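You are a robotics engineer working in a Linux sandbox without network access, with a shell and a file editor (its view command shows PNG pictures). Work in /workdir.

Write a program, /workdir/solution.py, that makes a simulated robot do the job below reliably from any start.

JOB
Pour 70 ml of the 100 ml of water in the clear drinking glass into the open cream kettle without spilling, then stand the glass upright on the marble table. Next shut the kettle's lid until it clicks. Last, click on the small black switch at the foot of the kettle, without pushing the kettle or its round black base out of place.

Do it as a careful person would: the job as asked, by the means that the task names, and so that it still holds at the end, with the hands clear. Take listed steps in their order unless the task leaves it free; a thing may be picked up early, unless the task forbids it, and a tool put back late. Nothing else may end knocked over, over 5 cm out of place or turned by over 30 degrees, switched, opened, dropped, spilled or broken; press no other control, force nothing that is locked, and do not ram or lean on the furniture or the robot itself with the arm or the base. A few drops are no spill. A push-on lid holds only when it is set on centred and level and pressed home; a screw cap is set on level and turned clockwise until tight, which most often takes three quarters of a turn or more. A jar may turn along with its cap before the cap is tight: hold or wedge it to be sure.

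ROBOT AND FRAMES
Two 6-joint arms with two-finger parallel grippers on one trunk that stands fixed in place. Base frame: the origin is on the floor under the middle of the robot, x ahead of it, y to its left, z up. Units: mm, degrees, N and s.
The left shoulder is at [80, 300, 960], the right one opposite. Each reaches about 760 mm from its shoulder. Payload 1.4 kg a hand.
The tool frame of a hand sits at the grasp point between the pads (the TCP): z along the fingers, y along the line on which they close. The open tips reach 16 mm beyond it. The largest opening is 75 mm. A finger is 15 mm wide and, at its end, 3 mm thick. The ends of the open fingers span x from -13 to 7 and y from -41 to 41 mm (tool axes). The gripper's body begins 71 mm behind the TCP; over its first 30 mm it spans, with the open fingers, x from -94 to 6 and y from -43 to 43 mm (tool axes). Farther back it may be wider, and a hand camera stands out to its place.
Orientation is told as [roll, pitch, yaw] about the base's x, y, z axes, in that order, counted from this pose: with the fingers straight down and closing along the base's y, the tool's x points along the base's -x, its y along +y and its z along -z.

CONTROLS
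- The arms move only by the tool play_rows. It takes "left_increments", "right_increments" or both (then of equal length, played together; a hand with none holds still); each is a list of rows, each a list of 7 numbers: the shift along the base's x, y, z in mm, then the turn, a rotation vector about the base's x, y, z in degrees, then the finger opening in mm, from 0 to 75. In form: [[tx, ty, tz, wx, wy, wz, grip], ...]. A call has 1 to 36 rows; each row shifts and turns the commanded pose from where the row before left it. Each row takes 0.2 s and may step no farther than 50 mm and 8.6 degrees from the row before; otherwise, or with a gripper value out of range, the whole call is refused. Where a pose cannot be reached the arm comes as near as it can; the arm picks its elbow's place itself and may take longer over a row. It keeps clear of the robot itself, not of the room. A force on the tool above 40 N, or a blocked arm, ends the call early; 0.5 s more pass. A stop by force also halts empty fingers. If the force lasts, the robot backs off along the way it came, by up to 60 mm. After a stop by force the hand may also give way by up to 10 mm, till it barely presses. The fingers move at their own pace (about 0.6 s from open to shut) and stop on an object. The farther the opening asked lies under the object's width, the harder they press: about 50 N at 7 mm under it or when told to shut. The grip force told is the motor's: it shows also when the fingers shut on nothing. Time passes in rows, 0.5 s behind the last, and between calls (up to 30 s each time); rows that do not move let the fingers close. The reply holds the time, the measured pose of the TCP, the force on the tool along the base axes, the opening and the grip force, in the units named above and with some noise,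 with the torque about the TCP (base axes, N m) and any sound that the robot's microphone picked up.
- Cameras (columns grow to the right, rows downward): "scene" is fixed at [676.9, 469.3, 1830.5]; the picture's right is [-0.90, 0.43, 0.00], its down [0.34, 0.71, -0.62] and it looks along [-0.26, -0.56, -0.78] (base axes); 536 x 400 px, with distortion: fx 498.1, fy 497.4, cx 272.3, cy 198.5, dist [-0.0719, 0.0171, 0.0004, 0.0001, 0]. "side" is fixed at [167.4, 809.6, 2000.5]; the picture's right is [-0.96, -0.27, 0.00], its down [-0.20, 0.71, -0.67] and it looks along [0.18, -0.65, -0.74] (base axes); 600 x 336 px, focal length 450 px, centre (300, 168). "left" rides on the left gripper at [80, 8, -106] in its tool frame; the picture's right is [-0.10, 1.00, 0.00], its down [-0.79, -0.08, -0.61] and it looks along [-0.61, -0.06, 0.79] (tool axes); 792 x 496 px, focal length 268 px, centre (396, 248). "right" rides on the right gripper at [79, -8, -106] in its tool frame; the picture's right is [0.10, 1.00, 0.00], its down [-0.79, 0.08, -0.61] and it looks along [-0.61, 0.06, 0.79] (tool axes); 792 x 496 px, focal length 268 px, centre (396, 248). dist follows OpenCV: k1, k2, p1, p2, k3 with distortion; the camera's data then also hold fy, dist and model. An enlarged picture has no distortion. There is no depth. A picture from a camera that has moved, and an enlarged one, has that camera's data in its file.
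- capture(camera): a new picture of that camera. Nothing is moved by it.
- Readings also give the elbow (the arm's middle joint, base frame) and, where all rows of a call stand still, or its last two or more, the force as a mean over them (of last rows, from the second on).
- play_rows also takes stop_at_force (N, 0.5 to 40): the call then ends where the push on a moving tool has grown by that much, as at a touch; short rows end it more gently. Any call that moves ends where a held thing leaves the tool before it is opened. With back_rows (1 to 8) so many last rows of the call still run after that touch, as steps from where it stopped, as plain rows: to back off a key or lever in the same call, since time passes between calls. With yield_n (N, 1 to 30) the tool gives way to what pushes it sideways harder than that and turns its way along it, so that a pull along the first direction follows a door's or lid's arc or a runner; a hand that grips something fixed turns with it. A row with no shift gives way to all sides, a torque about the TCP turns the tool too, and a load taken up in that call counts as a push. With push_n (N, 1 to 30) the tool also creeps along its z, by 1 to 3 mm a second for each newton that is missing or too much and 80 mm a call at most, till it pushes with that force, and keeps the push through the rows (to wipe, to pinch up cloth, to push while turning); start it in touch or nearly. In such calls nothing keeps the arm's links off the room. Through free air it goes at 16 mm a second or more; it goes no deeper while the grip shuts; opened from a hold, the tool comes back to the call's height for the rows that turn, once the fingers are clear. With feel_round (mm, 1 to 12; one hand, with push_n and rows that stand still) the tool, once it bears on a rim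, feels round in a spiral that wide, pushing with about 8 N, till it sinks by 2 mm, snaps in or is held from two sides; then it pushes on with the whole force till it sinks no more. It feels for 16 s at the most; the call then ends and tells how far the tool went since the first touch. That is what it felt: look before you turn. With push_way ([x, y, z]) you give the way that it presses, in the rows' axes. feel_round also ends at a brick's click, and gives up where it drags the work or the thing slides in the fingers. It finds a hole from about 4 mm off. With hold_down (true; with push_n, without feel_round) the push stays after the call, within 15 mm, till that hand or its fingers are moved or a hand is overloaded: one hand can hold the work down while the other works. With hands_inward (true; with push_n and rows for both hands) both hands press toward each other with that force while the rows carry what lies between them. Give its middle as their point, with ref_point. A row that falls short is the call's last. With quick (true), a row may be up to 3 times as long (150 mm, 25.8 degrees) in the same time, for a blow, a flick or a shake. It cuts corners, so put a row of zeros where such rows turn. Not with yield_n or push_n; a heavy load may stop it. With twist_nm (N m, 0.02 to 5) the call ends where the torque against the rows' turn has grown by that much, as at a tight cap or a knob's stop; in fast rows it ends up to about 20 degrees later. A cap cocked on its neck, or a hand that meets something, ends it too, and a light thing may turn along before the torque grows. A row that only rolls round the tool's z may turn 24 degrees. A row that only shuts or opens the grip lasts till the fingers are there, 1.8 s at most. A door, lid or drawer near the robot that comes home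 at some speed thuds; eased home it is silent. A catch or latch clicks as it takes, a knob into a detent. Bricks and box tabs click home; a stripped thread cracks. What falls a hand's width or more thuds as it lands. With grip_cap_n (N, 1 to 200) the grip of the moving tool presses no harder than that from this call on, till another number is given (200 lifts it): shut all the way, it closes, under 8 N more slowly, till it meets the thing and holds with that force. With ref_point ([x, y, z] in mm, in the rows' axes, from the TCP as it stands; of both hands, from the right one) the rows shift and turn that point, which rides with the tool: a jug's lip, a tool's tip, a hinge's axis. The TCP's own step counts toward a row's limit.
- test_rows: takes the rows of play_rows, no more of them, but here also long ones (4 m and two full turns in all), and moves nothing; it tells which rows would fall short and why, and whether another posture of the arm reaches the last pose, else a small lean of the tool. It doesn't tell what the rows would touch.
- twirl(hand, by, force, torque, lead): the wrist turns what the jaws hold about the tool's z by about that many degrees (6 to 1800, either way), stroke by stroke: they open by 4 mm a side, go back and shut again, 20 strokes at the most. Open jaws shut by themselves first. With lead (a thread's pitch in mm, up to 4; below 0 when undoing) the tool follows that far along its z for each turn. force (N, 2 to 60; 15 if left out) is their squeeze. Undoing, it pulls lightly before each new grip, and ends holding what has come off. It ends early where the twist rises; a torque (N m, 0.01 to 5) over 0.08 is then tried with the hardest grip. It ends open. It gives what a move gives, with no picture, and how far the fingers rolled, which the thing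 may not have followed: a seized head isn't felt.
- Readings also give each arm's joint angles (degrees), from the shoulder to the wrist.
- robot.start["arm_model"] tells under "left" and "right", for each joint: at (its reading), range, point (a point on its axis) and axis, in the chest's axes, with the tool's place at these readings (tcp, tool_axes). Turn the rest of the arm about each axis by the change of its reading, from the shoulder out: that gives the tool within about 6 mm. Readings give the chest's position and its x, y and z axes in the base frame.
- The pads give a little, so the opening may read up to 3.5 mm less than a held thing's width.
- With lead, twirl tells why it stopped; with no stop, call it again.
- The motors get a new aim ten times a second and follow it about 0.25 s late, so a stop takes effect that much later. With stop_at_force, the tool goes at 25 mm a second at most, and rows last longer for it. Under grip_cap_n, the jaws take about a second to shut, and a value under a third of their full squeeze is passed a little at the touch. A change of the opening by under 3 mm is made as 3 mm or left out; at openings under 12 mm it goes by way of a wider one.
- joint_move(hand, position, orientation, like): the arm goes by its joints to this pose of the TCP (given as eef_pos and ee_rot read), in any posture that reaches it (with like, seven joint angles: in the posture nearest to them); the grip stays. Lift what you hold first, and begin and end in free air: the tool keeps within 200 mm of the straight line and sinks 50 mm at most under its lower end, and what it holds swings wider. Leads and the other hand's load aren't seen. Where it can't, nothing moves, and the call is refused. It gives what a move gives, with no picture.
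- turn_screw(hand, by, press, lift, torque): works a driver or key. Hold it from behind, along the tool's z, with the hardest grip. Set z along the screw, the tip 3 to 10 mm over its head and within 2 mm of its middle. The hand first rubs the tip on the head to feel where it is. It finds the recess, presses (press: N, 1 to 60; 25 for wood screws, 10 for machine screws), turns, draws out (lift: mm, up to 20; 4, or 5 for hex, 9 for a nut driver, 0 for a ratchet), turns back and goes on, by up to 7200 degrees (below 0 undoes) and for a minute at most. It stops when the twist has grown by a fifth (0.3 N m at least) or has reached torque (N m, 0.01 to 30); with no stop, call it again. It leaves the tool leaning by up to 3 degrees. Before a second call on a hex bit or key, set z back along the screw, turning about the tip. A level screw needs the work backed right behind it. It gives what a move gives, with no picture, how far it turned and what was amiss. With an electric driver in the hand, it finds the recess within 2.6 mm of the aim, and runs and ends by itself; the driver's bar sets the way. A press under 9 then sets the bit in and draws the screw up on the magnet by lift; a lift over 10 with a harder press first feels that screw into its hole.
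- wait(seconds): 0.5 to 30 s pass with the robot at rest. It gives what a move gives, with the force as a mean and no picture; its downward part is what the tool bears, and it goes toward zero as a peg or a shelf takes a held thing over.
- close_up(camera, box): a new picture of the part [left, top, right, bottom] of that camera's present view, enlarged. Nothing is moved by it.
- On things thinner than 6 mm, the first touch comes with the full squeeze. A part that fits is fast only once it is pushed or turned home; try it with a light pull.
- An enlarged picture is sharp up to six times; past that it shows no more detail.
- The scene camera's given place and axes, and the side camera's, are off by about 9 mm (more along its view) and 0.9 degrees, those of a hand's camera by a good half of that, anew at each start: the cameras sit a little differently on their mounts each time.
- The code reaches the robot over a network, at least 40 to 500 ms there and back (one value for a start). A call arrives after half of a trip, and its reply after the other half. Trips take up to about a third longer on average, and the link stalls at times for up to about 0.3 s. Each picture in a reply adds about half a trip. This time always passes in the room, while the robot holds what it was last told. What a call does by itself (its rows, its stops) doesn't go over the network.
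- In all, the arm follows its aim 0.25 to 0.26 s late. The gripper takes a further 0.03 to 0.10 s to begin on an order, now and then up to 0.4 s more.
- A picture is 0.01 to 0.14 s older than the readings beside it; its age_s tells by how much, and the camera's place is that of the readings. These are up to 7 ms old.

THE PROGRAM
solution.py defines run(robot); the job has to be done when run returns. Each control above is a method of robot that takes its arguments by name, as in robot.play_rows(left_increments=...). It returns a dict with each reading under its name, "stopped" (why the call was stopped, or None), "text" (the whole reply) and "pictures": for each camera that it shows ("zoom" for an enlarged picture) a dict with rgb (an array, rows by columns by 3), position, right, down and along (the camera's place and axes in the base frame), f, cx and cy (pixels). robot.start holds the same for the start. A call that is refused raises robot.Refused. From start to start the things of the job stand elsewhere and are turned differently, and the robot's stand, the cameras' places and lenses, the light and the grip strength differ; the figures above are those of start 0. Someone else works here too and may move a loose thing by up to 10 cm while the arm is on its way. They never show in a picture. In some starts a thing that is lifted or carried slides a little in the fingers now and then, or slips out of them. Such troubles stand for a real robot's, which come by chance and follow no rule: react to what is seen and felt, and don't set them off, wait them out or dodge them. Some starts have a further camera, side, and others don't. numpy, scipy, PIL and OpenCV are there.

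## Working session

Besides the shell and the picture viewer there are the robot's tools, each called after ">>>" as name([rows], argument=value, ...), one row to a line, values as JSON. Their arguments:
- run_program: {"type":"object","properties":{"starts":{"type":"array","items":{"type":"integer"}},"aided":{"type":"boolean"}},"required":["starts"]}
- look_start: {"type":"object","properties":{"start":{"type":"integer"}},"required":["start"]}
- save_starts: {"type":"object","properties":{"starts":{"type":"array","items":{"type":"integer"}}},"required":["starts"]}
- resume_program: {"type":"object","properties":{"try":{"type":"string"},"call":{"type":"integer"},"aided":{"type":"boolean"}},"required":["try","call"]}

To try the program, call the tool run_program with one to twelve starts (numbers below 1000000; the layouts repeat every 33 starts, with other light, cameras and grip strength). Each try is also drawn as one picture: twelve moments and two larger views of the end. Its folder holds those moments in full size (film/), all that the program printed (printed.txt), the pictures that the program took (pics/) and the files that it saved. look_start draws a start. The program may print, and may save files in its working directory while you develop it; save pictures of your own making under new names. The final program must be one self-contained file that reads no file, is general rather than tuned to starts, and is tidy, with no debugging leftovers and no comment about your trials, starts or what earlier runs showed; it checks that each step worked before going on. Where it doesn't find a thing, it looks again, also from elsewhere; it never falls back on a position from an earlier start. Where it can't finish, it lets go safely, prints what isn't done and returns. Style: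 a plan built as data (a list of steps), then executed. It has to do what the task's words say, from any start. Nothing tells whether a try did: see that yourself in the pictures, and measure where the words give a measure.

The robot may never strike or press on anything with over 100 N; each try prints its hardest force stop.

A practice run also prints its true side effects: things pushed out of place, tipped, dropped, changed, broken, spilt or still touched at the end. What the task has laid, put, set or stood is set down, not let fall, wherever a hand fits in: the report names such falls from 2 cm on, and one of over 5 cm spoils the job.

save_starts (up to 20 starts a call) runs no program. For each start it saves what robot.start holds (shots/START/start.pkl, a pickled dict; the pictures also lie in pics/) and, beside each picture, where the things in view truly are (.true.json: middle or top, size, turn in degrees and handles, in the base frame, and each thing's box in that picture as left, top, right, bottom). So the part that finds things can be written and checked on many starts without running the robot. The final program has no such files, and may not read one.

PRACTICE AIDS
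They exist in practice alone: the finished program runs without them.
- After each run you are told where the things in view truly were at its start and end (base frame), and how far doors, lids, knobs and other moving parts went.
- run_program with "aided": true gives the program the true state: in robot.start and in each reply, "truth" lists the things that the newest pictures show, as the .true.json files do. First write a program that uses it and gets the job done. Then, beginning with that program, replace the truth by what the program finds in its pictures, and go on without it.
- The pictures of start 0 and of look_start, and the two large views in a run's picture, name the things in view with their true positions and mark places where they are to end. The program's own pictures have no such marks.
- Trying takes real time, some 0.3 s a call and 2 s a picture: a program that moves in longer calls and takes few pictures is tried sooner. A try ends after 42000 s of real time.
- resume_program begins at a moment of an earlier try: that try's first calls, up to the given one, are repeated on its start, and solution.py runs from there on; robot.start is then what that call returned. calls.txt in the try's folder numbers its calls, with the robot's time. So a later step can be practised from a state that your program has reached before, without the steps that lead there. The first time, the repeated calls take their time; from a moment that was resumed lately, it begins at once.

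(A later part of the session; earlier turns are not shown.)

```bash
cd /workdir/dev; cat p5_arm.py p6_plan.py
```

```text
# ---------------------------------------------------------------- the arms

OPEN, SHUT = 75, 0
SQUEEZE = 22  # N; a harder grip drives the tapered glass up out of the fingers
SHOULDERS = {"left": np.array([60, 300, 960]), "right": np.array([60, -300, 960])}
UPPER_ARM, FOREARM = 264, 252.2
JOINT_SPRINGS = (80, 80, 80, 10, 10, 10)  # N m a radian, from the shoulder out
JOINT_DRAG = np.array([0.15, 0.5, 0.35, 0.35, 0.3, 0.25])  # degrees that friction keeps each joint behind


class Trouble(Exception):
    """A step has not come out as it should."""


def linkage(side, tool):
    """The joints' axes and places at a pose in the base frame, and the mm or degrees to spare."""
    wrist, fingers = tool([-43, 0, -167]), tool.axes[:, 2]
    out = heading(azimuth_of(wrist - SHOULDERS[side]))
    across = np.cross(UP, out)
    pitched = unit(fingers - across * (fingers @ across))
    upper, lower = SHOULDERS[side] + 20 * out, wrist - 74 * pitched
    span, way = np.linalg.norm(lower - upper), unit(lower - upper)
    along = (span ** 2 + UPPER_ARM ** 2 - FOREARM ** 2) / (2 * span)
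    elbow = upper + along * way + np.sqrt(max(UPPER_ARM ** 2 - along ** 2, 0)) * np.cross(way, across)
    bend = np.degrees(np.arctan2(np.cross(lower - elbow, pitched) @ across, (lower - elbow) @ pitched)) - 14.2
    joints = [(UP, SHOULDERS[side]), (across, upper), (across, elbow), (across, lower),
              (np.cross(pitched, across), wrist), (fingers, wrist)]
    return joints, min(UPPER_ARM + FOREARM - span, 88 - abs(bend), 88 - angle_between(fingers, pitched))


def joint_motions(side, tool):
    """The tool's shift and turn for one degree of each joint, in columns."""
    return np.array([np.r_[np.radians(np.cross(axis, tool.place - place)), axis]
                     for axis, place in linkage(side, tool)[0]]).T


def sprung(side, tool, lift):
    """The command at which the soft joints hold this pose while the fingers push up with lift."""
    command = tool
    for (axis, place), spring in zip(linkage(side, tool)[0][::-1], JOINT_SPRINGS[::-1]):
        torque = np.cross(tool([0, 0, 10]) - place, lift * UP) @ axis / 1000
        command = command.turned(np.degrees(torque / spring) * axis, place)
    return command


class Arm:
    """An arm with its hand and camera. Its goals are poses of the tool in the site's frame.

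    site tells where the site lies by this arm's readings. Each look corrects it, and so it
    takes up the error that the readings have in the present posture.
    """

    def __init__(self, robot, side):
        self.robot, self.side = robot, side
        self.reply = robot.start
        self.site = Pose()
        self.aim = self.command = self.sent = self.reading()
        self.lead = np.zeros(6)
        self.grip, self.lift, self.clicks = OPEN, 0.0, 0
        self.mount = self.told_mount = self.reading().inverse() @ View(robot.start["pictures"][side]).camera

    def reading(self):
        axes = Rotation.from_euler("xyz", self.reply[self.side + "_ee_rot"], degrees=True).as_matrix()
        return Pose(self.reply[self.side + "_eef_pos"], axes @ FINGERS_DOWN)

    @property
    def pose(self):
        return self.site.inverse() @ self.reading()

    @property
    def goal(self):
        return self.site.inverse() @ self.aim

    @property
    def opening(self):
        return self.reply[self.side + "_opening"]

    def spare(self, goal, lift=0):
        """How far a goal lies within the arm's reach and the joints' ranges."""
        return linkage(self.side, sprung(self.side, self.site @ goal, lift) if lift else self.site @ goal)[1]

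    def rows_to(self, command):
        """The rows that lead to a command, with each joint ahead of it by as much as it will drag."""
        motions = joint_motions(self.side, command)
        turns = np.linalg.lstsq(motions, command - self.command, rcond=None)[0]
        self.lead = np.clip(self.lead + 3 * turns, -JOINT_DRAG, JOINT_DRAG)
        change = (command + motions @ self.lead) - self.sent
        self.command, self.sent = command, self.sent + change
        count = int(max(np.linalg.norm(change[:3]) / 48, np.linalg.norm(change[3:]) / 8)) + 1
        return [[*(change / count).tolist(), self.grip]] * count

    def send(self, commands, still=1):
        rows = [row for command in commands for row in self.rows_to(command)] + [[0] * 6 + [self.grip]] * still
        for first in range(0, len(rows), 36):
            self.reply = self.robot.play_rows(**{self.side + "_increments": rows[first:first + 36]},
                                              grip_cap_n=SQUEEZE)
            self.clicks += any("heard" in line and "click" in line for line in self.reply["text"].splitlines())
            if self.reply["stopped"] or "out of reach" in self.reply["text"]:
                self.aim, self.lead = self.reading(), np.zeros(6)
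                self.lift = 0.0 if self.reply["stopped"] else self.lift
                self.command = self.sent = sprung(self.side, self.aim, self.lift)
                raise Trouble(f"the {self.side} arm stopped: {self.reply['stopped'] or 'out of reach'}")

    def follow(self, goals, lift=None, trimmed=True, still=1):
        """Pass through the goals, one a row, while the upward push changes evenly to lift."""
        trim = (self.command - sprung(self.side, self.aim, self.lift)) * trimmed
        lifts = np.linspace(self.lift, self.lift if lift is None else lift, len(goals) + 1)[1:]
        self.aim, self.lift = self.site @ goals[-1], lifts[-1]
        self.send([sprung(self.side, self.site @ goal, push) + trim for goal, push in zip(goals, lifts)], still)

    def move(self, *goals, stride=30):
        """Go through free air, and check that nothing has held the hand back."""
        self.follow(steps_through([self.goal, *goals], stride), trimmed=False)
        if np.linalg.norm((self.aim - self.reading())[:3]) > 35:
            raise Trouble(f"something holds the {self.side} hand back")

    def settle(self, goal, within=2.5):
        """Work off what friction and sag leave between the reading and a nearby goal."""
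        self.aim = self.site @ goal
        for _ in range(4):
            miss = self.aim - self.reading()
            if np.linalg.norm(miss * [1, 1, 1, 2, 2, 2]) < within or linkage(self.side, self.command + miss)[1] < 0:
                break
            self.send(steps_through([self.command, self.command + miss], 10))
        if np.linalg.norm((self.aim - self.reading())[:3]) > 12:
            raise Trouble(f"the {self.side} hand does not get to its place")

        self.grip = opening
        self.send([], still=6)

    def view(self, picture=None):
        """A picture of the hand's camera, a new one if none is given, in the site's frame."""
        view = View(picture or self.robot.capture(camera=self.side)["pictures"][self.side])
        view.put(self.site.inverse() @ view.camera @ self.told_mount.inverse() @ self.mount)
        return view

    def close_up(self, view, point, half):
        return self.view(self.robot.close_up(camera=self.side, box=view.box_round(point, half))["pictures"]["zoom"])

    def tool_in(self, view):
        return view.camera @ self.mount.inverse()
# ---------------------------------------------------------------- choosing poses

GLASS_WEIGHT, WATER_WEIGHT = 1.2, 0.0098
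RUN_IN = 60
DETOURS = [(0, 0, 0), (0, 0, 60), (-70, 0, 0), (-70, 0, 70), (0, 0, 150), (-120, 0, 150)]


@dataclass(frozen=True)
class Grasp:
    """How the fingers take the glass: their dip, the height on its axis and their opening."""
    dip: float
    height: float
    opening: float


FETCHING_GRASPS = [Grasp(25, 62, 70), Grasp(35, 55, 70)]


def pouring_grasp(arm):
    """Low on the glass. Near the shoulder the wrist needs a slight dip; far away that costs reach."""
    distance = np.linalg.norm(arm.site.place - SHOULDERS[arm.side])
    return Grasp(np.interp(distance, [640, 710], [8, 0]), 28, OPEN)


def gaps(points, poses, solids):
    """How far each of the points, carried through the poses, stays from the solids."""
    swept = np.vstack([pose(points) for pose in poses])
    return np.min([solid.gap(swept) for solid in solids], axis=0)


def crowding(room):
    """A cost that grows fast as anything comes near."""
    return np.exp(-room / 6).sum()


def backed(tool, distance=RUN_IN):
    return tool.shifted(-distance * tool.axes[:, 2])


def eased(arm, tool):
    """The pose, dipped by a few degrees if the wrist can't bend so far there or on the way back."""
    tools = [tool.turned(dip * tool.axes[:, 1], tool.place) for dip in range(8)]
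    return max(tools, key=lambda tool: min(arm.spare(tool, 2.5), arm.spare(backed(tool)), 3))


def choose_grasp(arm, place, grasps, solids, least):
    """The roomiest way to take a glass that stands at a place: its grasp and the tool's pose.

    None if no way within the arm's reach leaves the least room.
    """
    options = []
    for grasp, azimuth in product(grasps, range(-40, 61, 5)):
        tool = Pose(place + grasp.height * UP, pointing(azimuth, grasp.dip))
        if min(arm.spare(tool, 2.5), arm.spare(backed(tool))) > 2:
            room = gaps(hand_points(grasp.opening), [backed(tool, back) for back in (0, 20, 40, RUN_IN)], solids)
            if room.min() > least:
                options.append((crowding(room) * (1 + (azimuth / 100) ** 2), grasp, tool))
    return min(options, key=lambda option: option[0])[1:] if options else None


def choose_route(arm, goal, points, solids):
    """The poses of a short way to the goal, low if loaded, that keeps the points off the solids."""
    def cost(route):
        steps = steps_through([arm.goal, *route], 25)
        short = sum(arm.spare(step, arm.lift) < 1 for step in steps)
        rise = max(step.place[2] for step in steps) if arm.lift else 0
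        return len(steps) + 50 * short + rise / 8 + crowding(gaps(points, steps, solids))

    return min(([arm.goal.shifted(leave), goal.shifted(arrive), goal] for leave, arrive in product(DETOURS, repeat=2)),
               key=cost)


def squared(held):
    """The glass's pose in the tool, spun about its own axis until its x runs along the fingers."""
    forward = unit(np.cross(LEFT, held.axes[:, 2]))
    return Pose(held.place, np.array([forward, np.cross(held.axes[:, 2], forward), held.axes[:, 2]]).T)


class Pouring:
    """The tool's poses that tilt the held glass to the right, with its lip low over the mouth.

    The glass also tilts somewhat away from the hand, so that what runs down its side drips
    off the fingertips, over the mouth. Where the reach is short it eases off from that.
    """
    TILTS = (0, 15, 30, 45, 55, 65, 80)

    def __init__(self, arm, held, solids):
        self.held = held
        self.bearing = azimuth_of(arm.site.axes.T @ (arm.site.place - SHOULDERS[arm.side]))
        points = np.vstack([hand_points(54), held(GLASS_POINTS)])
        for ease in np.linspace(0, 1, 9):
            self.sideways = 70 + 20 * ease
            self.target = np.array([-6 - 20 * ease, -2 + 20 * ease, KETTLE_TOP])
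            self.heights = [next((height for height in range(30, 150, 3)
                                  if gaps(points, [self.tool(tilt, height)], solids).min() > 14), 150)
                            for tilt in self.TILTS]
            if min(arm.spare(self.tool(tilt), arm.lift) for tilt in self.TILTS) > 7:
                return
        raise Trouble("the kettle's mouth is out of reach")

    def tool(self, tilt, height=None):
        height = np.interp(tilt, self.TILTS, self.heights) if height is None else height
        axes = turn(tilt * np.cross(UP, heading(self.bearing - self.sideways))) @ turn(self.bearing * UP)
        lip = 28.5 * heading(-self.sideways) + GLASS_TOP * UP
        return Pose(self.target + height * UP - axes @ lip, axes) @ self.held.inverse()

    def between(self, first, last, step):
        return [self.tool(tilt) for tilt in np.linspace(first, last, int(abs(last - first) / step) + 2)[1:]]
```

```bash
cd /workdir/dev; cat p7_job.py
```

```text
# ---------------------------------------------------------------- what is known of the job

TO_POUR, TOLD_WATER = 70, 100
CLINGING = 5.5  # ml that stay behind the lip of a tilted glass
NEAR_BY = [6, 6, 0.8, 0.3, 0.3, 5]
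IN_HAND = [8, 3, 8, 5, 5, 5]


class Job:
    """The two arms and what has been seen of the things, in the site's frame."""

    def __init__(self, robot):
        self.robot = robot
        self.left, self.right = Arm(robot, "left"), Arm(robot, "right")
        self.edge = self.press = None
        self.lid, self.switch = LID_OPEN, 0
        self.glass = None  # its place while it stands
        self.held = self.grasp = None  # its pose in the left tool while it is held, and how it was taken
        self.first_water = self.water = TOLD_WATER
        self.pours = 0

    @property
    def missing(self):
        """What is still to be poured."""
        return TO_POUR - (self.first_water - self.water)

    def appliances(self):
        return kettle_solids(self.lid, self.switch) + ([part.at(self.press) for part in PRESS] if self.press else [])

    def fixtures(self):
        return self.appliances() + [SLAB.at(self.edge)]

    def is_free(self, place):
        """Whether a glass can stand there."""
        return (self.edge.inverse()(place)[0] > 10
                and gaps(GLASS_POINTS, [Pose(place)], self.appliances()).min() > -6)

    def carried(self, arm):
        return self.held if arm is self.left else None

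    def travel(self, arm, goal):
        """Move a hand, with what it holds, round the things."""
        held = self.carried(arm)
        points = np.vstack([hand_points(max(arm.grip, 54 if held else 0)), *([held(GLASS_POINTS)] if held else [])])
        standing = [] if self.glass is None else [GLASS.at(Pose(self.glass))]
        arm.move(*choose_route(arm, goal, points, self.fixtures() + standing), stride=16 if held else 30)

    def sight(self, arm, reach):
        """A new view from a hand, and how the appliances lie in it."""
        view, held = arm.view(), self.carried(arm)
        view.cover(hand_solids(arm.opening) + ([GLASS.at(held)] if held else []), arm.tool_in(view))
        return view, fit_site(view, solids_outline(self.appliances(), [SLAB.at(self.edge)]), reach)

    def look(self, arm, reach=12, must=True):
        """Correct the arm's idea of the site by a new view, and return that view."""
        view, match = self.sight(arm, reach)
        kettle = solids_outline(kettle_solids(self.lid, self.switch), [SLAB.at(self.edge)])
        if min(match.score, grade(view, kettle, match.pose).score) > 0.5:
            arm.site = arm.site @ match.pose
            view.put(match.pose.inverse() @ view.camera)
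        elif must:
            raise Trouble(f"the {arm.side} hand does not see the kettle where it should be")
        return view

    def see_glass(self, view, prior, spread, reach=12):
        """The glass's best fit near a prior pose, and the left hand's close-up that shows it."""
        close = self.left.close_up(view, prior(45 * UP), 75)
        close.cover(hand_solids(OPEN)[2:], self.left.tool_in(close))
        if close.place[2] < 0:
            between = self.edge.inverse()((close.place + prior.place) / 2)[1]
            close.cover([Solid("marble", block([0, 120], [between - 60, between + 60], [-36, 2]))], self.edge)
        return fit_glass(close, prior, spread, reach), close

    def see_held_glass(self, view):
        """Measure how the glass sits in the fingers now; it may have slid."""
        self.check_hold()
        tool = self.left.tool_in(view)
        glass, _ = self.see_glass(view, tool @ self.held, IN_HAND)
        if glass.score > 0.5:
            self.held = squared(tool.inverse() @ glass.pose)
        return tool @ self.held

    def check_hold(self):
        if not 40 < self.left.opening < 64:
            raise Trouble("the glass is not in the fingers")

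    def clear_spot(self):
        """A place on the table where the glass can be stood and taken for pouring."""
        for along in (135, 115, 155, 95, 175, 75):
            place = self.edge([52, along, 0])
            if self.is_free(place) and choose_grasp(self.left, place, [pouring_grasp(self.left)], self.fixtures(), 14):
                return place
        raise Trouble("there is no free place for the glass")


# ---------------------------------------------------------------- the steps

LOOKOUTS = {"left": [Pose([-250, 170, 190], pointing(12, 38)), Pose([-240, 60, 230], pointing(0, 45))],
            "right": [Pose([-240, -150, 185], pointing(3, 36))]}
FINGERTIP = np.array([7, 0, 13])


def rest_pose(arm):
    return arm.site.inverse() @ Pose(SHOULDERS[arm.side] + [240, 0, 50], pointing(0, 60))


def ready_hands(job):
    """Raise the hands, and find from their fingers how their cameras truly sit."""
    for arm in (job.left, job.right):
        views = [arm.view()]
        arm.move(arm.goal.shifted([-20, 0, 60]), rest_pose(arm))
        mount = best_of([fit_fingers(view, arm.side, arm.tool_in(view)) for view in views + [arm.view()]])
        if mount.score < 0.5:
            raise Trouble(f"the {arm.side} camera does not show its fingers")
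        arm.mount = mount.pose


def find_kettle(job):
    """Find the kettle and the table's edge roughly, with one camera after another."""
    for camera in [name for name in ("scene", "side", "left", "right") if name in job.robot.start["pictures"]]:
        view = View(job.robot.capture(camera=camera)["pictures"][camera])
        kettle = search_kettle(view, job.lid)
        if kettle.score > 0.6:
            view.put(kettle.pose.inverse() @ view.camera)
            edge = find_table_edge(view)
            if edge.score > 0.3:
                job.left.site = job.right.site = kettle.pose
                job.edge, job.press = edge.pose, None
                return
    raise Trouble("no camera shows the kettle on the table")


def inspect_glass(job, place):
    """Look closely at a glass expected near a place. If it stands there, note its place and water."""
    arm = job.left
    stands = [Pose(place - 100 * heading(azimuth) + 155 * UP, pointing(azimuth, 42)) for azimuth in range(-30, 46, 15)]
    job.glass = place
    job.travel(arm, min(stands, key=lambda stand: (crowding(gaps(hand_points(OPEN), [stand], job.fixtures()))
                                                   + abs(azimuth_of(stand.axes[:, 2])) / 100)))
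    glass, close = job.see_glass(job.look(arm), Pose(place), ON_TABLE)
    water = measure_water(close, glass.pose)
    if glass.score < (0.42 if water else 0.6):
        job.glass = None
        return False
    job.glass, job.water = glass.pose.place * [1, 1, 0], water or job.water
    job.first_water = job.first_water if job.pours else job.water
    return True


def find_glass(job):
    """Survey the table with the left hand: the press, the table's edge and the glass."""
    arm = job.left
    for lookout in LOOKOUTS["left"]:
        arm.grip = SHUT
        job.travel(arm, lookout)
        job.press = None
        view = job.look(arm, reach=54)
        edge, press = find_table_edge(view), find_press(view, kettle_solids(job.lid))
        job.edge = edge.pose if edge.score > 0.7 else job.edge
        job.press = press.pose if press.score > 0.55 else None
        arm.grip = OPEN
        for guess in guess_glass(view, np.array([-40, 150, 0]), 150, job.is_free)[:2]:
            if inspect_glass(job, guess.place * [1, 1, 0]):
                return
    raise Trouble("no upright glass is to be seen")


def confirm_glass(job, view, spread, reach):
    """See that the glass still stands at its place, correct that, and tell by how much.

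    The hand's camera may hang so close under the table's edge that this hides the glass.
    """
    glass, _ = job.see_glass(view, Pose(job.glass), spread, reach)
    if glass.count < 40:
        return 0
    if glass.score < 0.45:
        raise Trouble("the glass is no longer where it stood")
    shift = glass.pose.place - job.glass
    job.glass = glass.pose.place * [1, 1, 0]
    return np.linalg.norm(shift)


def pick_up(job, grasps, least):
    """Take the standing glass, aiming anew on the way in, and lift it just clear of the table."""
    arm = job.left
    choice = choose_grasp(arm, job.glass, grasps, job.fixtures(), least)
    if not choice:
        raise Trouble("there is no room to take the glass")
    grasp, tool = choice
    arm.grip = grasp.opening
    job.travel(arm, backed(tool))
    for _ in range(3):
        shift = confirm_glass(job, job.look(arm, must=False), NEAR_BY, 12)
        tool = eased(arm, Pose(job.glass + grasp.height * UP, tool.axes))
        arm.settle(backed(tool))
        if shift < 9:
            break
    arm.follow(steps_through([backed(tool), tool], 10))
    arm.settle(tool)
    confirm_glass(job, arm.view(), [3, 3, 1.5, 0.5, 0.5, 5], 6)
    tool = tool.shifted(tool.axes[:, 1] * (tool.axes[:, 1] @ (job.glass - tool.place)))
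    arm.settle(tool)
    job.held = squared(arm.pose.inverse() @ Pose(tool.place * [1, 1, 0]))
    job.glass, job.grasp = None, grasp
    arm.set_grip(SHUT)
    job.check_hold()
    arm.follow(steps_through([tool, tool.shifted(15 * UP)], 2), lift=GLASS_WEIGHT + WATER_WEIGHT * job.water)
    arm.settle(tool.shifted(15 * UP), within=4)
    job.check_hold()


def put_down(job, above):
    """Stand the held glass on the clear spot, coming from so far above it, and back away."""
    arm, place = job.left, job.clear_spot()
    azimuth = azimuth_of(choose_grasp(arm, place, [job.grasp], job.fixtures(), -20)[1].axes[:, 2])
    standing = Pose(place, turn(azimuth * UP))
    job.travel(arm, standing.shifted(above * UP) @ job.held.inverse())
    job.see_held_glass(job.look(arm, must=False))
    tool = eased(arm, standing @ job.held.inverse())
    arm.move(tool.shifted(12 * UP), stride=12)
    arm.settle(tool.shifted(12 * UP))
    for depth in (8, 20, 32):
        arm.follow(steps_through([arm.goal, tool.shifted(-depth * UP)], 2), lift=0, still=2)
        if arm.pose.place[2] > arm.goal.place[2] + 1:
            break
    tool = Pose([*tool.place[:2], arm.pose.place[2]], tool.axes)
    arm.follow([tool])
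    arm.set_grip(OPEN)
    job.glass, job.held = place, None
    arm.move(backed(tool), stride=12)


def glass_is_hemmed_in(job):
    return wants_water(job) and not choose_grasp(job.left, job.glass, [pouring_grasp(job.left)], job.fixtures(), 14)


def wants_water(job):
    return job.missing > 6 and job.pours < 3


def fetch_glass(job):
    """Move the glass from between the appliances to where it can be taken low and level."""
    pick_up(job, FETCHING_GRASPS, 0)
    put_down(job, 15)
    if not inspect_glass(job, job.glass):
        raise Trouble("the glass does not stand where it was put")


def take_glass(job):
    pick_up(job, [pouring_grasp(job.left)], 12)


def aim_glass(job, must):
    job.see_held_glass(job.look(job.left, must=must))
    return Pouring(job.left, job.held, job.fixtures())


def true_tilt(job):
    """The held glass's tilt, measured against the room."""
    job.check_hold()
    view, match = job.sight(job.left, 3)
    expected = job.left.tool_in(view) @ job.held
    glass, _ = job.see_glass(view, expected, [3, 3, 3, 2, 2, 2], reach=4)
    return angle_between((glass.pose if glass.score > 0.5 else expected).axes[:, 2], match.pose.axes[:, 2])


def pour(job):
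    """Tilt the glass briskly, so that the water doesn't creep down its side, till just the rest stays in."""
    arm = job.left
    job.travel(arm, Pouring(arm, job.held, job.fixtures()).tool(0).shifted([-50, 80, 0]))
    pouring = aim_glass(job, must=True)
    ready, wanted = min(tilt_keeping(job.water) - 18, 30), tilt_keeping(job.first_water - TO_POUR - CLINGING)
    arm.move(pouring.tool(0), *pouring.between(0, ready, 10), stride=14)
    arm.settle(pouring.tool(ready))
    pouring = aim_glass(job, must=False)
    arm.settle(pouring.tool(ready))
    job.pours += 1
    tilt = wanted - 2.5
    try:
        arm.follow(pouring.between(ready, tilt, 3.5), still=2)
        for _ in range(3):
            short = wanted - true_tilt(job)
            if short < 0.5:
                break
            arm.follow(pouring.between(tilt, tilt + min(short, 6), 3.5), still=2)
            tilt += min(short, 6)
        job.robot.wait(seconds=1)
        job.water = job.first_water - TO_POUR
    finally:
        arm.follow(pouring.between(tilt, ready, 5), lift=GLASS_WEIGHT + WATER_WEIGHT * job.water, still=6)
        arm.follow(pouring.between(ready, 0, 4))


def stand_glass(job):
    put_down(job, 70)


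def check_water(job):
    if not inspect_glass(job, job.glass):
        raise Trouble("the glass does not stand where it was put")
    if wants_water(job):
        raise Trouble(f"{job.missing:.0f} ml are still missing")
    print(f"Poured {TO_POUR - job.missing:.0f} ml; {job.water:.0f} ml are left in the glass.")


def check_kettle(job):
    """Draw the right hand back, and see from the left hand's lookout how the lid and the switch stand."""
    for arm in (job.left, job.right):
        arm.grip = SHUT
        job.travel(arm, LOOKOUTS[arm.side][0])
    arm = job.left
    view = job.look(arm, reach=24)
    lid = measure_angle(arm.close_up(view, np.array([0, -15, 250]), 90), lid_solids, np.r_[-1:6:0.5, 6:96:2])
    switch = measure_angle(arm.close_up(view, switch_frame(0)([25, 0, 0]), 55), switch_solids, np.r_[-3:19:1])
    job.lid = job.lid if lid is None else lid
    job.switch = job.switch if switch is None else switch


def touching(point, azimuth, dip):
    """The pose that puts the lower corner of the shut fingertips on a point."""
    axes = pointing(azimuth, dip)
    return Pose(point - axes @ FINGERTIP, axes)


def on_lid(job, angle, over):
    """The right hand's pose with its fingertips over the lid, beside the knob."""
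    arm = job.right
    bearing = azimuth_of(arm.site.axes.T @ (arm.site.place - SHOULDERS["right"]))
    return touching(lid_frame(angle)([-23, np.interp(angle, [0, 40], [90, 84]), 5 + over]), bearing, 11)


def swing_lid(job):
    arm = job.right
    job.look(arm, reach=54)
    job.travel(arm, on_lid(job, job.lid, 45))
    job.look(arm)
    arm.settle(on_lid(job, job.lid, 45), within=4)
    arm.move(*(on_lid(job, angle, 18) for angle in np.linspace(job.lid, 3, 12)), stride=12)
    job.lid = 3


def press_until_click(job, touch, forces):
    """Press straight down at a pose, harder step by step, and come away again."""
    arm, clicks = job.right, job.right.clicks
    arm.move(touch.shifted(18 * UP), stride=12)
    for _ in range(2):
        arm.settle(touch.shifted(18 * UP))
        job.look(arm)
    arm.settle(touch.shifted(5 * UP))
    try:
        for force in forces:
            arm.follow([touch] * 4, lift=-force, still=2)
            if arm.clicks > clicks:
                break
            job.look(arm, reach=6, must=False)
    except Trouble:  # A catch that snaps in may stop the arm.
        if arm.clicks == clicks:
            raise
    finally:
        arm.follow([touch] * (2 - int(arm.lift)), lift=0, trimmed=False)
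        arm.move(touch.shifted(35 * UP), stride=12)
    return arm.clicks > clicks


def lid_is_open(job):
    return job.lid > 10


def lid_is_unlatched(job):
    return job.lid > 1.4


def latch_lid(job):
    job.travel(job.right, on_lid(job, job.lid, 18))
    clicked = press_until_click(job, on_lid(job, job.lid, 0), np.arange(4, 33, 3.5))
    job.lid = 0 if clicked else job.lid
    check_kettle(job)
    if lid_is_unlatched(job):
        raise Trouble("the lid has not latched")


def switch_is_off(job):
    return job.switch < SWITCH_ON / 2


def click_switch(job):
    touch = touching(switch_frame(0)([44, 0, 1.5]), 29, 48)
    job.look(job.right, reach=54)
    job.travel(job.right, touch.shifted([-25, -15, 45]))
    job.look(job.right)
    clicked = press_until_click(job, touch, np.arange(2.5, 17, 2))
    job.switch = SWITCH_ON if clicked else job.switch
    check_kettle(job)
    if switch_is_off(job):
        raise Trouble("the switch has not clicked on")


def clear_hands(job):
    """Stand the glass if it is still held, and take both hands away from the things."""
    arm = job.left
    if job.held and 40 < arm.opening < 64:
        put_down(job, 40)
    elif job.held:
        job.held = None
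        arm.set_grip(OPEN)
        arm.follow([arm.pose], lift=0, trimmed=False)
    for arm in (job.left, job.right):
        if job.edge and np.linalg.norm(arm.pose.place - rest_pose(arm).place) > 30:
            if arm.spare(backed(arm.goal, 40)) > 2:
                arm.move(backed(arm.goal, 40), stride=12)
            job.travel(arm, rest_pose(arm))


# ---------------------------------------------------------------- the plan

@dataclass(frozen=True)
class Step:
    name: str
    action: Callable
    again_from: str  # where the plan goes on when this step has gone wrong
    needed: Callable = lambda job: True


PLAN = [
    Step("ready the hands", ready_hands, "ready the hands"),
    Step("find the kettle", find_kettle, "find the kettle"),
    Step("find the glass", find_glass, "find the kettle"),
    Step("move the glass into the open", fetch_glass, "find the kettle", glass_is_hemmed_in),
    Step("take the glass", take_glass, "find the kettle", wants_water),
    Step("pour the water", pour, "find the kettle", wants_water),
    Step("stand the glass on the table", stand_glass, "find the kettle", lambda job: job.held),
    Step("check the water", check_water, "find the kettle"),
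    Step("look at the lid and the switch", check_kettle, "find the kettle"),
    Step("swing the lid down", swing_lid, "look at the lid and the switch", lid_is_open),
    Step("press the lid till it clicks", latch_lid, "look at the lid and the switch", lid_is_unlatched),
    Step("click the switch on", click_switch, "look at the lid and the switch", switch_is_off),
    Step("clear the hands", clear_hands, "clear the hands"),
]
TRIES = 4


def attempt(name, action, job):
    try:
        action(job)
        return True
    except (Trouble, job.robot.Refused) as trouble:
        print(f"Trouble in '{name}': {trouble}.")
        return False


def run(robot):
    job, failures, index = Job(robot), Counter(), 0
    while index < len(PLAN):
        step = PLAN[index]
        if not step.needed(job) or attempt(step.name, step.action, job):
            index += 1
            continue
        failures[step.name] += 1
        for _ in range(TRIES):
            if attempt("clear the hands", clear_hands, job):
                break
        if failures[step.name] == TRIES:
            print("Not done: " + "; ".join(step.name for step in PLAN[index:-1]) + ".")
            return
        index = [step.name for step in PLAN].index(step.again_from)
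    print("Done: the water is in the kettle, the lid is latched and the switch is on.")
```

```bash
cd /workdir/dev; cat harness.py; cat creep.py; cat rep.py; ls /workdir/runs/016_start86 /workdir/runs/016_start86/pics | head -80; cat /workdir/runs/016_start86/log.txt | cut -c1-220 | head -120
```

```text
# ======== dev harness
import builtins as _b, pickle as _pk, time as _t, traceback as _tb
np.set_printoptions(precision=1, suppress=True, linewidth=200)
_LOG = ['log.txt']
def _log(*a):
    with open(_LOG[0], 'a') as f: _b.print(*a, file=f)
def print(*a): _b.print(*a); _log('PRINT', *a)
def _ps(p): return '%s %s' % (p.place, turn_vector(p.axes))
class _Rec:
    def __init__(s, r): s.r = r; s.start = r.start; s.Refused = r.Refused; s.calls = []; s.T = {}; s.note(r.start); s.keep('start', {}, r.start)
    def note(s, r):
        for t in r.get('truth', []) or []: s.T[t['name']] = t
    def keep(s, n, kw, r):
        s.calls.append((n, kw, {k: ({c: {a: b for a, b in p.items() if a != 'rgb'} for c, p in v.items()} if k == 'pictures' else v) for k, v in r.items()}))
    def __getattr__(s, n):
        def f(**kw):
            r = getattr(s.r, n)(**kw); s.keep(n, kw, r); s.note(r)
            if n in ('capture', 'close_up'):
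                T = {t['name']: t for t in r.get('truth', []) or []}; k = s.T.get('kettle base'); x = ''
                if k and 'table glass' in T: g = T['table glass']; x += ' TRUE glass %s tilt %s' % (np.array(g['centre']) - [*k['centre'][:2], 860], g['tilt'])
                if 'kettle lid' in T and _J and _J[0].pours and kw['camera'] == 'right': x += ' lid %s sw %s' % (T['kettle lid'].get('now'), T.get('kettle switch', {}).get('now'))
                _log('  #%d %s %s%s' % (len(s.calls) - 1, n, kw['camera'], x))
            return r
        return f
def _wrap(name, show):
    f = globals()[name]
    def g(*a, **k):
        t = _t.process_time(); r = f(*a, **k); _log('     ', name, show(r, *a), '(%.1fs)' % (_t.process_time() - t)); return r
    globals()[name] = g
_m = lambda r, *a: '%.2f n%d %s' % (r.score, r.count, _ps(r.pose))
for _n in ('fit_fingers', 'search_kettle', 'find_table_edge', 'find_press'): _wrap(_n, _m)
_wrap('fit_site', lambda r, v, *a: '%.2f n%d cam moves %s turn %s' % (r.score, r.count, r.pose.inverse()(v.place) - v.place, turn_vector(r.pose.axes)))
_wrap('square_to_room', lambda r, *a: '%s +-%s' % r)
_wrap('fit_glass', lambda r, v, prior, *a: '%.2f n%d centre %s lean %.1f moved %s' % (r.score, r.count, r.pose(45 * UP), angle_between(r.pose.axes[:, 2], UP), r.pose - prior))
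_wrap('guess_glass', lambda r, v, *a: [(g.place.round().tolist(), round(grade(v, glass_outline, g).score, 2)) for g in r[:3]])
for _n in ('measure_water', 'measure_angle', 'true_tilt'): _wrap(_n, lambda r, *a: r)
_wrap('squared', lambda r, *a: 'held %s %s' % (r.place, r.axes[:, 2] * 57.3))
_wrap('choose_route', lambda r, arm, goal, pts, sol: 'leave %s arrive %s to %s room %.0f' % (r[0].place - arm.goal.place, r[1].place - goal.place, goal.place, gaps(pts, steps_through([arm.goal, *r], 10), sol).min()))
_wrap('aim_glass', lambda r, job, *a: 'sideways %.0f heights %s spare %s' % (r.sideways, r.heights, [round(job.left.spare(r.tool(t), job.left.lift)) for t in r.TILTS]))
_wrap('eased', lambda r, arm, t: 'by %.0f' % np.linalg.norm((r - t)[3:]))
_send = Arm.send
def _send2(s, commands, still=1):
    try: _send(s, commands, still)
    finally:
        r = s.reply; ex = [l[:160] for l in r['text'].split('\n') if not l.startswith(('left_', 'right_', 'chest', 'clock', 'left joints', 'right joints'))]
        _log('  #%d t%.1f %s n%d at %s miss %s lift %.1f open %.1f F %s %s %s' % (len(s.robot.calls) - 1, r['clock'], s.side[0], len(commands), s.pose.place, s.reading() - s.aim, s.lift, s.opening, np.array(r.get(s.side + '_mean force') or r[s.side + '_wrist_force']), r['stopped'] or '', ex or ''))
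Arm.send = _send2
_attempt = attempt; _J = []
def attempt(name, action, job):
    _J[:] = [job]; _log('==', name); return _attempt(name, action, job)
_run = run
def run(robot):
    r = _Rec(robot)
    try: _run(r)
    except Exception: _log(_tb.format_exc()); _b.print(_tb.format_exc()[-700:])
    finally:
        if _LOG[0] == 'log.txt': _pk.dump(r.calls, open('calls.pkl', 'wb'))
import pickle,glob,sys
for d in sorted(sum([glob.glob(f'/workdir/runs/{a}*') for a in sys.argv[1:]],[])):
    C=pickle.load(open(d+'/calls.pkl','rb')); o=''; p=None; t0=0
    for n,k,r in C:
        if 'left_opening' not in r or n not in('play_rows','wait'): continue
        w=r['left_opening']
        if 40<w<64:
            if p is None: o+=' | F%.0f %.1f'%(r['left_grasp_force'],w); t0=r['clock']
            elif abs(w-p)>.25: o+=' %.1f@%.0f'%(w,r['clock']-t0)
            if p is None or abs(w-p)>.25: p=w
        else: p=None
    print(d[14:].replace('_start','/'),o)
import sys,re,glob,pickle
for d in sorted(sum([glob.glob(f'/workdir/runs/{a}*') for a in sys.argv[1:]],[])):
    L=open(d+'/log.txt').read().split('\n'); out=[]; sec=''; tt=None; clk=[]; T=0; w=[]; tr=0
    for l in L:
        if l.startswith('=='): sec=l
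        m=re.search(r' t([\d.]+) [lr] n',l)
        if m: T=float(m[1])
        m=re.search(r'TRUE.* tilt (\d+)',l)
        if m: tt=m[1]
        if 'true_tilt' in l: out.append('%.1f/%s'%(float(l.split()[1]),tt))
        if 'measure_water' in l: w.append(l.split()[1][:5])
        if 'aim_glass' in l: sw=l.split()[2]
        if 'click' in l and ' lift ' in l: clk.append('%s@%.0f%s'%(re.search(r'lift (\S+)',l)[1],T,'STOP' if 'passed its limit' in l else ''))
        tr+=l.startswith('PRINT Trouble')
    print(d.split('/')[-1],'side',sw if out else '','tilt',*out,'| water',*w,'| clicks',*clk,'| end %.0f troubles %d'%(T,tr))
/workdir/runs/016_start86:
calls.pkl
calls.txt
film
film.png
log.txt
pics
printed.txt
solution.py

/workdir/runs/016_start86/pics:
000_left.json
000_left.png
000_right.json
000_right.png
000_scene.json
000_scene.png
000_side.json
000_side.png
001_left.json
001_left.png
003_left.json
003_left.png
004_right.json
004_right.png
007_right.json
007_right.png
008_scene.json
008_scene.png
010_left.json
010_left.png
013_left.json
013_left.png
014_zoom.json
014_zoom.png
017_left.json
017_left.png
018_zoom.json
018_zoom.png
021_left.json
021_left.png
022_zoom.json
022_zoom.png
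030_left.json
030_left.png
031_zoom.json
031_zoom.png
038_left.json
038_left.png
039_zoom.json
039_zoom.png
044_left.json
044_left.png
045_zoom.json
045_zoom.png
047_left.json
047_left.png
048_zoom.json
048_zoom.png
055_left.json
055_left.png
056_zoom.json
056_zoom.png
065_left.json
065_left.png
066_zoom.json
066_zoom.png
070_left.json
070_left.png
071_zoom.json
071_zoom.png
072_zoom.json
072_zoom.png
073_right.json
073_right.png
076_right.json
076_right.png
085_right.json
085_right.png
088_right.json
== ready the hands
  #1 capture left TRUE glass [-127.  199.   45.] tilt 0
  #2 t2.6 l n8 at [ 299.8  299.6 1010.7] miss [-0.2 -0.4  0.7 -0.3 -0.4  0.1] lift 0.0 open 75.1 F [ 0.2 -1.1 -0.8]  
  #3 capture left TRUE glass [-127.  199.   45.] tilt 0
      fit_fingers 0.76 n205 [  80.5    7.5 -109. ] [-28.7 -31.3  91.8] (0.3s)
      fit_fingers 0.77 n205 [  80.4    7.2 -109.3] [-28.6 -31.2  91.8] (0.3s)
  #4 capture right TRUE glass [-127.  199.   45.] tilt 0
  #5 t6.1 r n9 at [ 300.6 -300.8 1011.6] miss [ 0.6 -0.8  1.6 -0.2 -0.5 -0.2] lift 0.0 open 75.1 F [0.9 0.6 0.1]  
  #6 capture right TRUE glass [-127.  199.   45.] tilt 0
      fit_fingers 0.81 n196 [  85.    -4.5 -111.8] [-30.6 -27.9  80.8] (0.3s)
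      fit_fingers 0.74 n196 [  85.2   -3.9 -111.8] [-30.4 -28.1  80.9] (0.2s)
== find the kettle
  #7 capture scene TRUE glass [-127.  199.   45.] tilt 0
      search_kettle 0.91 n163 [673.6 -14.8 879.5] [0.5 0.7 0.9] (0.7s)
      find_table_edge 0.58 n60 [-155.7    0.    -0. ] [-0.   0.  -0.6] (0.0s)
== find the glass
      choose_route leave [0. 0. 0.] arrive [0. 0. 0.] to [-250.  170.  190.] room 145 (0.5s)
  #8 t10.6 l n7 at [-248.4  169.4  189.6] miss [ 1.6 -0.5 -0.5  0.1 -0.1  0.3] lift 0.0 open 30.9 F [-3.6  3.8 -4.6]  
  #9 capture left TRUE glass [-127.  199.   45.] tilt 0
      square_to_room [-5.2 -3.1 -1.6] +-[0.1 0.2 0.3] (0.1s)
      fit_site 0.92 n466 cam moves [-6.7 19.3 26.8] turn [-5.  -3.   0.2] (0.9s)
      find_table_edge 0.18 n136 [-121.8    0.     0. ] [ 0.  -0.  -0.6] (0.0s)
      find_press 0.78 n298 [ 51.3 356.8   2.8] [1.  0.4 1. ] (0.3s)
      guess_glass [([-130.0, 201.0, 4.0], 0.75), ([-116.0, 203.0, 2.0], 0.62), ([53.0, 179.0, -1.0], 0.39)] (0.4s)
      choose_route leave [0. 0. 0.] arrive [0. 0. 0.] to [-229.6  200.7  155. ] room 59 (0.6s)
  #10 t14.4 l n3 at [-228.8  200.7  155.4] miss [ 0.8  0.   0.4 -0.3 -0.1 -0.1] lift 0.0 open 74.8 F [ 1.4 -0.8  2.5]  
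  #11 capture left TRUE glass [-127.  199.   45.] tilt 0
      square_to_room [ 0.6  0.7 -0.1] +-[0.1 0.2 0.2] (0.1s)
      fit_site 0.86 n608 cam moves [ 2.  -6.3 -5.2] turn [0.5 0.3 0.1] (0.8s)
  #12 close_up left TRUE glass [-127.  199.   45.] tilt 0
      fit_glass 0.75 n271 centre [-128.9  200.9   47.2] lean 0.2 moved [ 0.9  0.3  2.2  0.1 -0.2 -1.9] (0.6s)
      measure_water 100.61582617069607 (0.1s)
== take the glass
      choose_route leave [0. 0. 0.] arrive [0. 0. 0.] to [-186.7  185.5   28. ] room 21 (0.8s)
  #13 t19.6 l n8 at [-185.9  186.    28.8] miss [ 0.8  0.5  0.8 -0.  -0.1  0.4] lift 0.0 open 74.8 F [-1.8  2.3  2.4]  
  #14 capture left TRUE glass [-127.  199.   45.] tilt 0
      square_to_room [-0.6 -4.6 -2.4] +-[0.1 0.1 0.3] (0.1s)
      fit_site 0.70 n503 cam moves [ 0.5 -7.3 12.3] turn [-0.7 -4.4 -1.4] (0.9s)
  #15 close_up left TRUE glass [-127.  199.   45.] tilt 0
      fit_glass 0.81 n143 centre [-129.5  201.9   47.2] lean 0.2 moved [-0.7  0.8  2.2 -0.1 -0.1  4.5] (0.3s)
      eased by 5 (0.0s)
  #16 t22.3 l n2 at [-187.5  185.2   32.4] miss [-0.3 -1.2 -0.8  0.1 -0.  -0.3] lift 0.0 open 74.8 F [ 1.2 -1.5 -2.5]  
  #17 t24.2 l n6 at [-130.3  201.7   28.4] miss [-0.9 -0.   0.3 -0.   0.  -0.3] lift 0.0 open 74.8 F [-2.3  1.   1.5]  
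  #18 capture left TRUE glass [-127.  199.   45.] tilt 0
  #19 close_up left TRUE glass [-127.  199.   45.] tilt 0
      fit_glass 0.69 n86 centre [-130.1  206.2   45.1] lean 1.3 moved [-1.   5.4  0.2  1.3  0.4  0.1] (0.1s)
  #20 t25.7 l n1 at [-130.5  206.3   27.8] miss [ 0.4 -0.9 -0.1 -0.   0.  -0.3] lift 0.0 open 74.8 F [ 0.5 -1.2  2.1]  
      squared held [27.7  0.9  2.3] [-57.1  -0.1  -5. ] (0.0s)
  #21 t28.7 l n0 at [-130.5  206.2   27.8] miss [ 0.4 -1.  -0.1 -0.   0.  -0.3] lift 0.0 open 50.7 F [ 0.4 -0.7  1.9]  
  #22 t31.1 l n8 at [-131.5  206.9   39.6] miss [-0.2 -0.4 -3.4 -0.   0.4 -0.3] lift 2.2 open 50.7 F [ 1.  -1.3 -2.6]  
== pour the water
      choose_route leave [-70.   0.  70.] arrive [0. 0. 0.] to [-52.1 105.3 254.8] room 11 (1.2s)
  #23 t37.7 l n22 at [-52.6 105.1 254.9] miss [-0.5 -0.2 -0.   0.2  0.1  0. ] lift 2.2 open 53.7 F [ 0.1  0.4 -2.5]  
  #24 capture left TRUE glass [-74. 117. 259.] tilt 3
      square_to_room [2.4 5.1 0. ] +-[0.1 0.2 0.4] (0.1s)
      fit_site 0.93 n203 cam moves [-12.1   7.2  -5.9] turn [ 2.4  5.  -0.3] (0.5s)
  #25 close_up left TRUE glass [-74. 117. 259.] tilt 3
      fit_glass 0.66 n200 centre [-75.  118.3 264.5] lean 3.6 moved [ -4.2   1.  -12.4   0.5   1.8  -0. ] (0.4s)
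      squared held [40.1 -0.2 -1.9] [-57.2   0.3  -3.2] (0.0s)
      aim_glass sideways 75 heights [108, 102, 93, 78, 66, 54, 36] spare [31, 22, 15, 10, 9, 9, 9] (1.3s)
  #26 t44.2 l n21 at [  4.9  49.8 276.9] miss [ 0.9  1.3  1.9 -0.4 -0.2  0. ] lift 2.2 open 53.7 F [-2.4  2.3 -2.7]  
  #27 t45.3 l n1 at [  4.1  48.6 264.4] miss [  0.4  -0.3 -10.5   0.5   1.1  -0. ] lift 2.2 open 53.7 F [ 1.5  0.4 -1.4]  
  #28 t46.5 l n2 at [  4.7  48.4 277.5] miss [ 0.7 -0.1  2.6  0.3 -0.3 -0.1] lift 2.2 open 53.7 F [-5.2  3.4 -5.2]  
  #29 t47.5 l n1 at [  4.8  46.9 273.3] miss [ 0.9 -1.7 -1.6 -0.3  0.   0.3] lift 2.2 open 53.7 F [ 8.2 -4.4  1. ]  
  #30 t48.5 l n1 at [  4.   48.3 271. ] miss [ 0.2 -0.4 -3.9  0.3  0.4 -0.6] lift 2.2 open 53.7 F [ 2.9 -1.1 -3.9]  
  #31 capture left TRUE glass [ -3.  50. 274.] tilt 30
      square_to_room [-1.7  0.6 -0.1] +-[0.2 0.2 0.4] (0.1s)
      fit_site 0.86 n213 cam moves [-9.8 -3.4  7.4] turn [-1.5  0.4 -1.6] (0.6s)
  #32 close_up left TRUE glass [ -3.  50. 274.] tilt 30
      fit_glass 0.79 n204 centre [ -3.6  47.3 273.5] lean 29.5 moved [ 4.8  1.2 -8.  -0.7 -0.5 -0.5] (0.4s)
      squared held [47.8 -1.   3.4] [-57.1   0.5  -4.1] (0.0s)
      aim_glass sideways 78 heights [108, 102, 93, 78, 66, 54, 33] spare [29, 22, 16, 13, 14, 15, 19] (1.6s)
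  #33 t51.4 l n1 at [ -2.3  49.  280.8] miss [-0.1 -0.6 -1.9  0.1  0.4  0.5] lift 2.2 open 53.7 F [ 4.2 -2.5 -1.9]  
  #34 t55.0 l n13 at [ -3.3  54.1 284.3] miss [-2.3  1.7 12.5 -0.6 -0.9  0.4] lift 2.2 open 53.7 F [-0.2  0.9 -1.1]  
  #35 capture left TRUE glass [ -1.  62. 286.] tilt 71
      square_to_room [-0.   3.4  1.7] +-[0.1 0.2 0.2] (0.1s)
      fit_site 0.63 n273 cam moves [1.1 5.4 1.5] turn [0.1 2.4 3.2] (0.3s)
  #36 close_up left TRUE glass [ -1.  62. 286.] tilt 71
      fit_glass 0.74 n202 centre [ -4.7  57.6 283.5] lean 71.4 moved [-3.2  1.1  1.7  1.2 -0.   1.5] (0.1s)
      true_tilt 71.95322277066528 (0.5s)
  #37 t57.0 l n1 at [ -2.4  53.2 285.1] miss [-1.4  1.  13.8 -0.9 -1.6  0.6] lift 2.2 open 53.7 F [ 5.8 -2.9  2.3]  
  #38 capture left TRUE glass [ -1.  61. 287.] tilt 72
      square_to_room [-0.1  3.4  1.9] +-[0.1 0.2 0.2] (0.1s)
      fit_site 0.62 n264 cam moves [-0.3  2.4  0.8] turn [0.  2.4 2.2] (0.5s)
  #39 close_up left TRUE glass [ -1.  61. 287.] tilt 72
      fit_glass 0.71 n203 centre [ -3.6  56.4 283.7] lean 72.6 moved [-3.6  1.   1.8  1.7  0.4  2.4] (0.1s)
      true_tilt 73.08742099047538 (0.7s)
  #41 t63.2 l n9 at [ -3.5  48.6 283.1] miss [-1.4 -0.9  0.4  0.1  0.1  0.2] lift 1.5 open 53.4 F [ 9.7 -5.3  2.5]  
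  #42 t65.6 l n8 at [ -6.3  33.2 276.8] miss [-0.1 -0.5 -1.1  0.2  0.5  0.4] lift 1.5 open 52.7 F [ 8.9 -3.6  1.6]  
== stand the glass on the table
      choose_route leave [-70.   0.   0.] arrive [0. 0. 0.] to [-102.3  135.   117.9] room 8 (1.0s)
  #43 t71.0 l n17 at [-103.5  135.9  115.9] miss [-1.2  0.8 -2.1  0.4  0.7  0.2] lift 1.5 open 52.7 F [-0.7  0.9  0.5]  
  #44 capture left TRUE glass [-95. 134. 117.] tilt 4
      square_to_room [-0.2  2.3 -2.4] +-[0.1 0.2 0.4] (0.1s)
      fit_site 0.79 n729 cam moves [ 8.7  1.  -3.9] turn [-0.3 -0.4  1.2] (0.9s)
  #45 close_up left TRUE glass [-95. 134. 117.] tilt 4
      fit_glass 0.78 n185 centre [-93.8 133.1 116.1] lean 0.6 moved [ 1.  -0.8  7.6 -0.7 -0.4  1.9] (0.5s)
      squared held [40.1 -1.6  3.7] [-57.1   1.2  -4.5] (0.0s)
      eased by 0 (0.0s)
  #46 t74.8 l n6 at [-104.   136.3   50.8] miss [-1.   1.1 -1.7  0.   0.5 -0. ] lift 1.5 open 52.7 F [0.2 1.5 0.2]  
  #47 t77.8 l n10 at [-103.3  136.    38.4] miss [-0.5  1.2  6.  -0.8 -0.9  0.4] lift 0.0 open 52.7 F [-2.3  1.4  2.9]  
  #48 t78.8 l n1 at [-103.2  136.2   39.7] miss [-0.3  1.1  1.2 -0.6 -0.4  0.3] lift 0.0 open 52.7 F [ 0.6 -0.7 -2.8]  
  #49 t81.0 l n0 at [-103.3  135.9   39.6] miss [-0.4  0.8  1.1 -0.5 -0.5  0.3] lift 0.0 open 74.5 F [ 1.1 -0.2 -1.4]  
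  #50 t82.8 l n5 at [-163.1  131.2   40.2] miss [-0.5  1.1 -3.   0.3  0.4  0.2] lift 0.0 open 74.5 F [ 2.8 -1.9 -2.2]  
== check the water
      choose_route leave [0. 0. 0.] arrive [0. 0. 0.] to [-202.3  134.5  155. ] room 31 (0.7s)
  #51 t85.8 l n7 at [-202.5  134.1  154.9] miss [-0.2 -0.3 -0.1 -0.1 -0.2 -0.2] lift 0.0 open 74.5 F [-2.8  1.4 -1.1]  
  #52 capture left TRUE glass [-104.  131.   45.] tilt 0
      square_to_room [-0.4 -0.2  1.8] +-[0.1 0.2 0.2] (0.1s)
      fit_site 0.86 n689 cam moves [-5.6 11.   5.9] turn [-0.4 -0.5  2. ] (0.8s)
  #53 close_up left TRUE glass [-104.  131.   45.] tilt 0
      fit_glass 0.79 n275 centre [-104.8  131.8   46.2] lean 0.4 moved [-2.8 -2.5  1.2  0.2  0.4  2.4] (0.5s)
      measure_water 36.19347516479711 (0.1s)
PRINT Poured 64 ml; 36 ml are left in the glass.
== look at the lid and the switch
      choose_route leave [0. 0. 0.] arrive [0. 0. 0.] to [-250.  170.  190.] room 63 (0.5s)
  #54 t89.8 l n3 at [-251.4  171.5  188.9] miss [-1.4  1.4 -1.2  0.1  0.2  0.1] lift 0.0 open 42.5 F [-0.1  3.1 -3. ]  
      choose_route leave [0. 0. 0.] arrive [0. 0. 0.] to [-240. -150.  185.] room 129 (0.6s)
  #55 t92.8 r n7 at [-239.9 -149.7  183.7] miss [ 0.1  0.3 -1.3  0.   0.2 -0.1] lift 0.0 open 30.9 F [-1.5 -2.5 -1.6]  
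  #56 capture left TRUE glass [-104.  131.   45.] tilt 0
```

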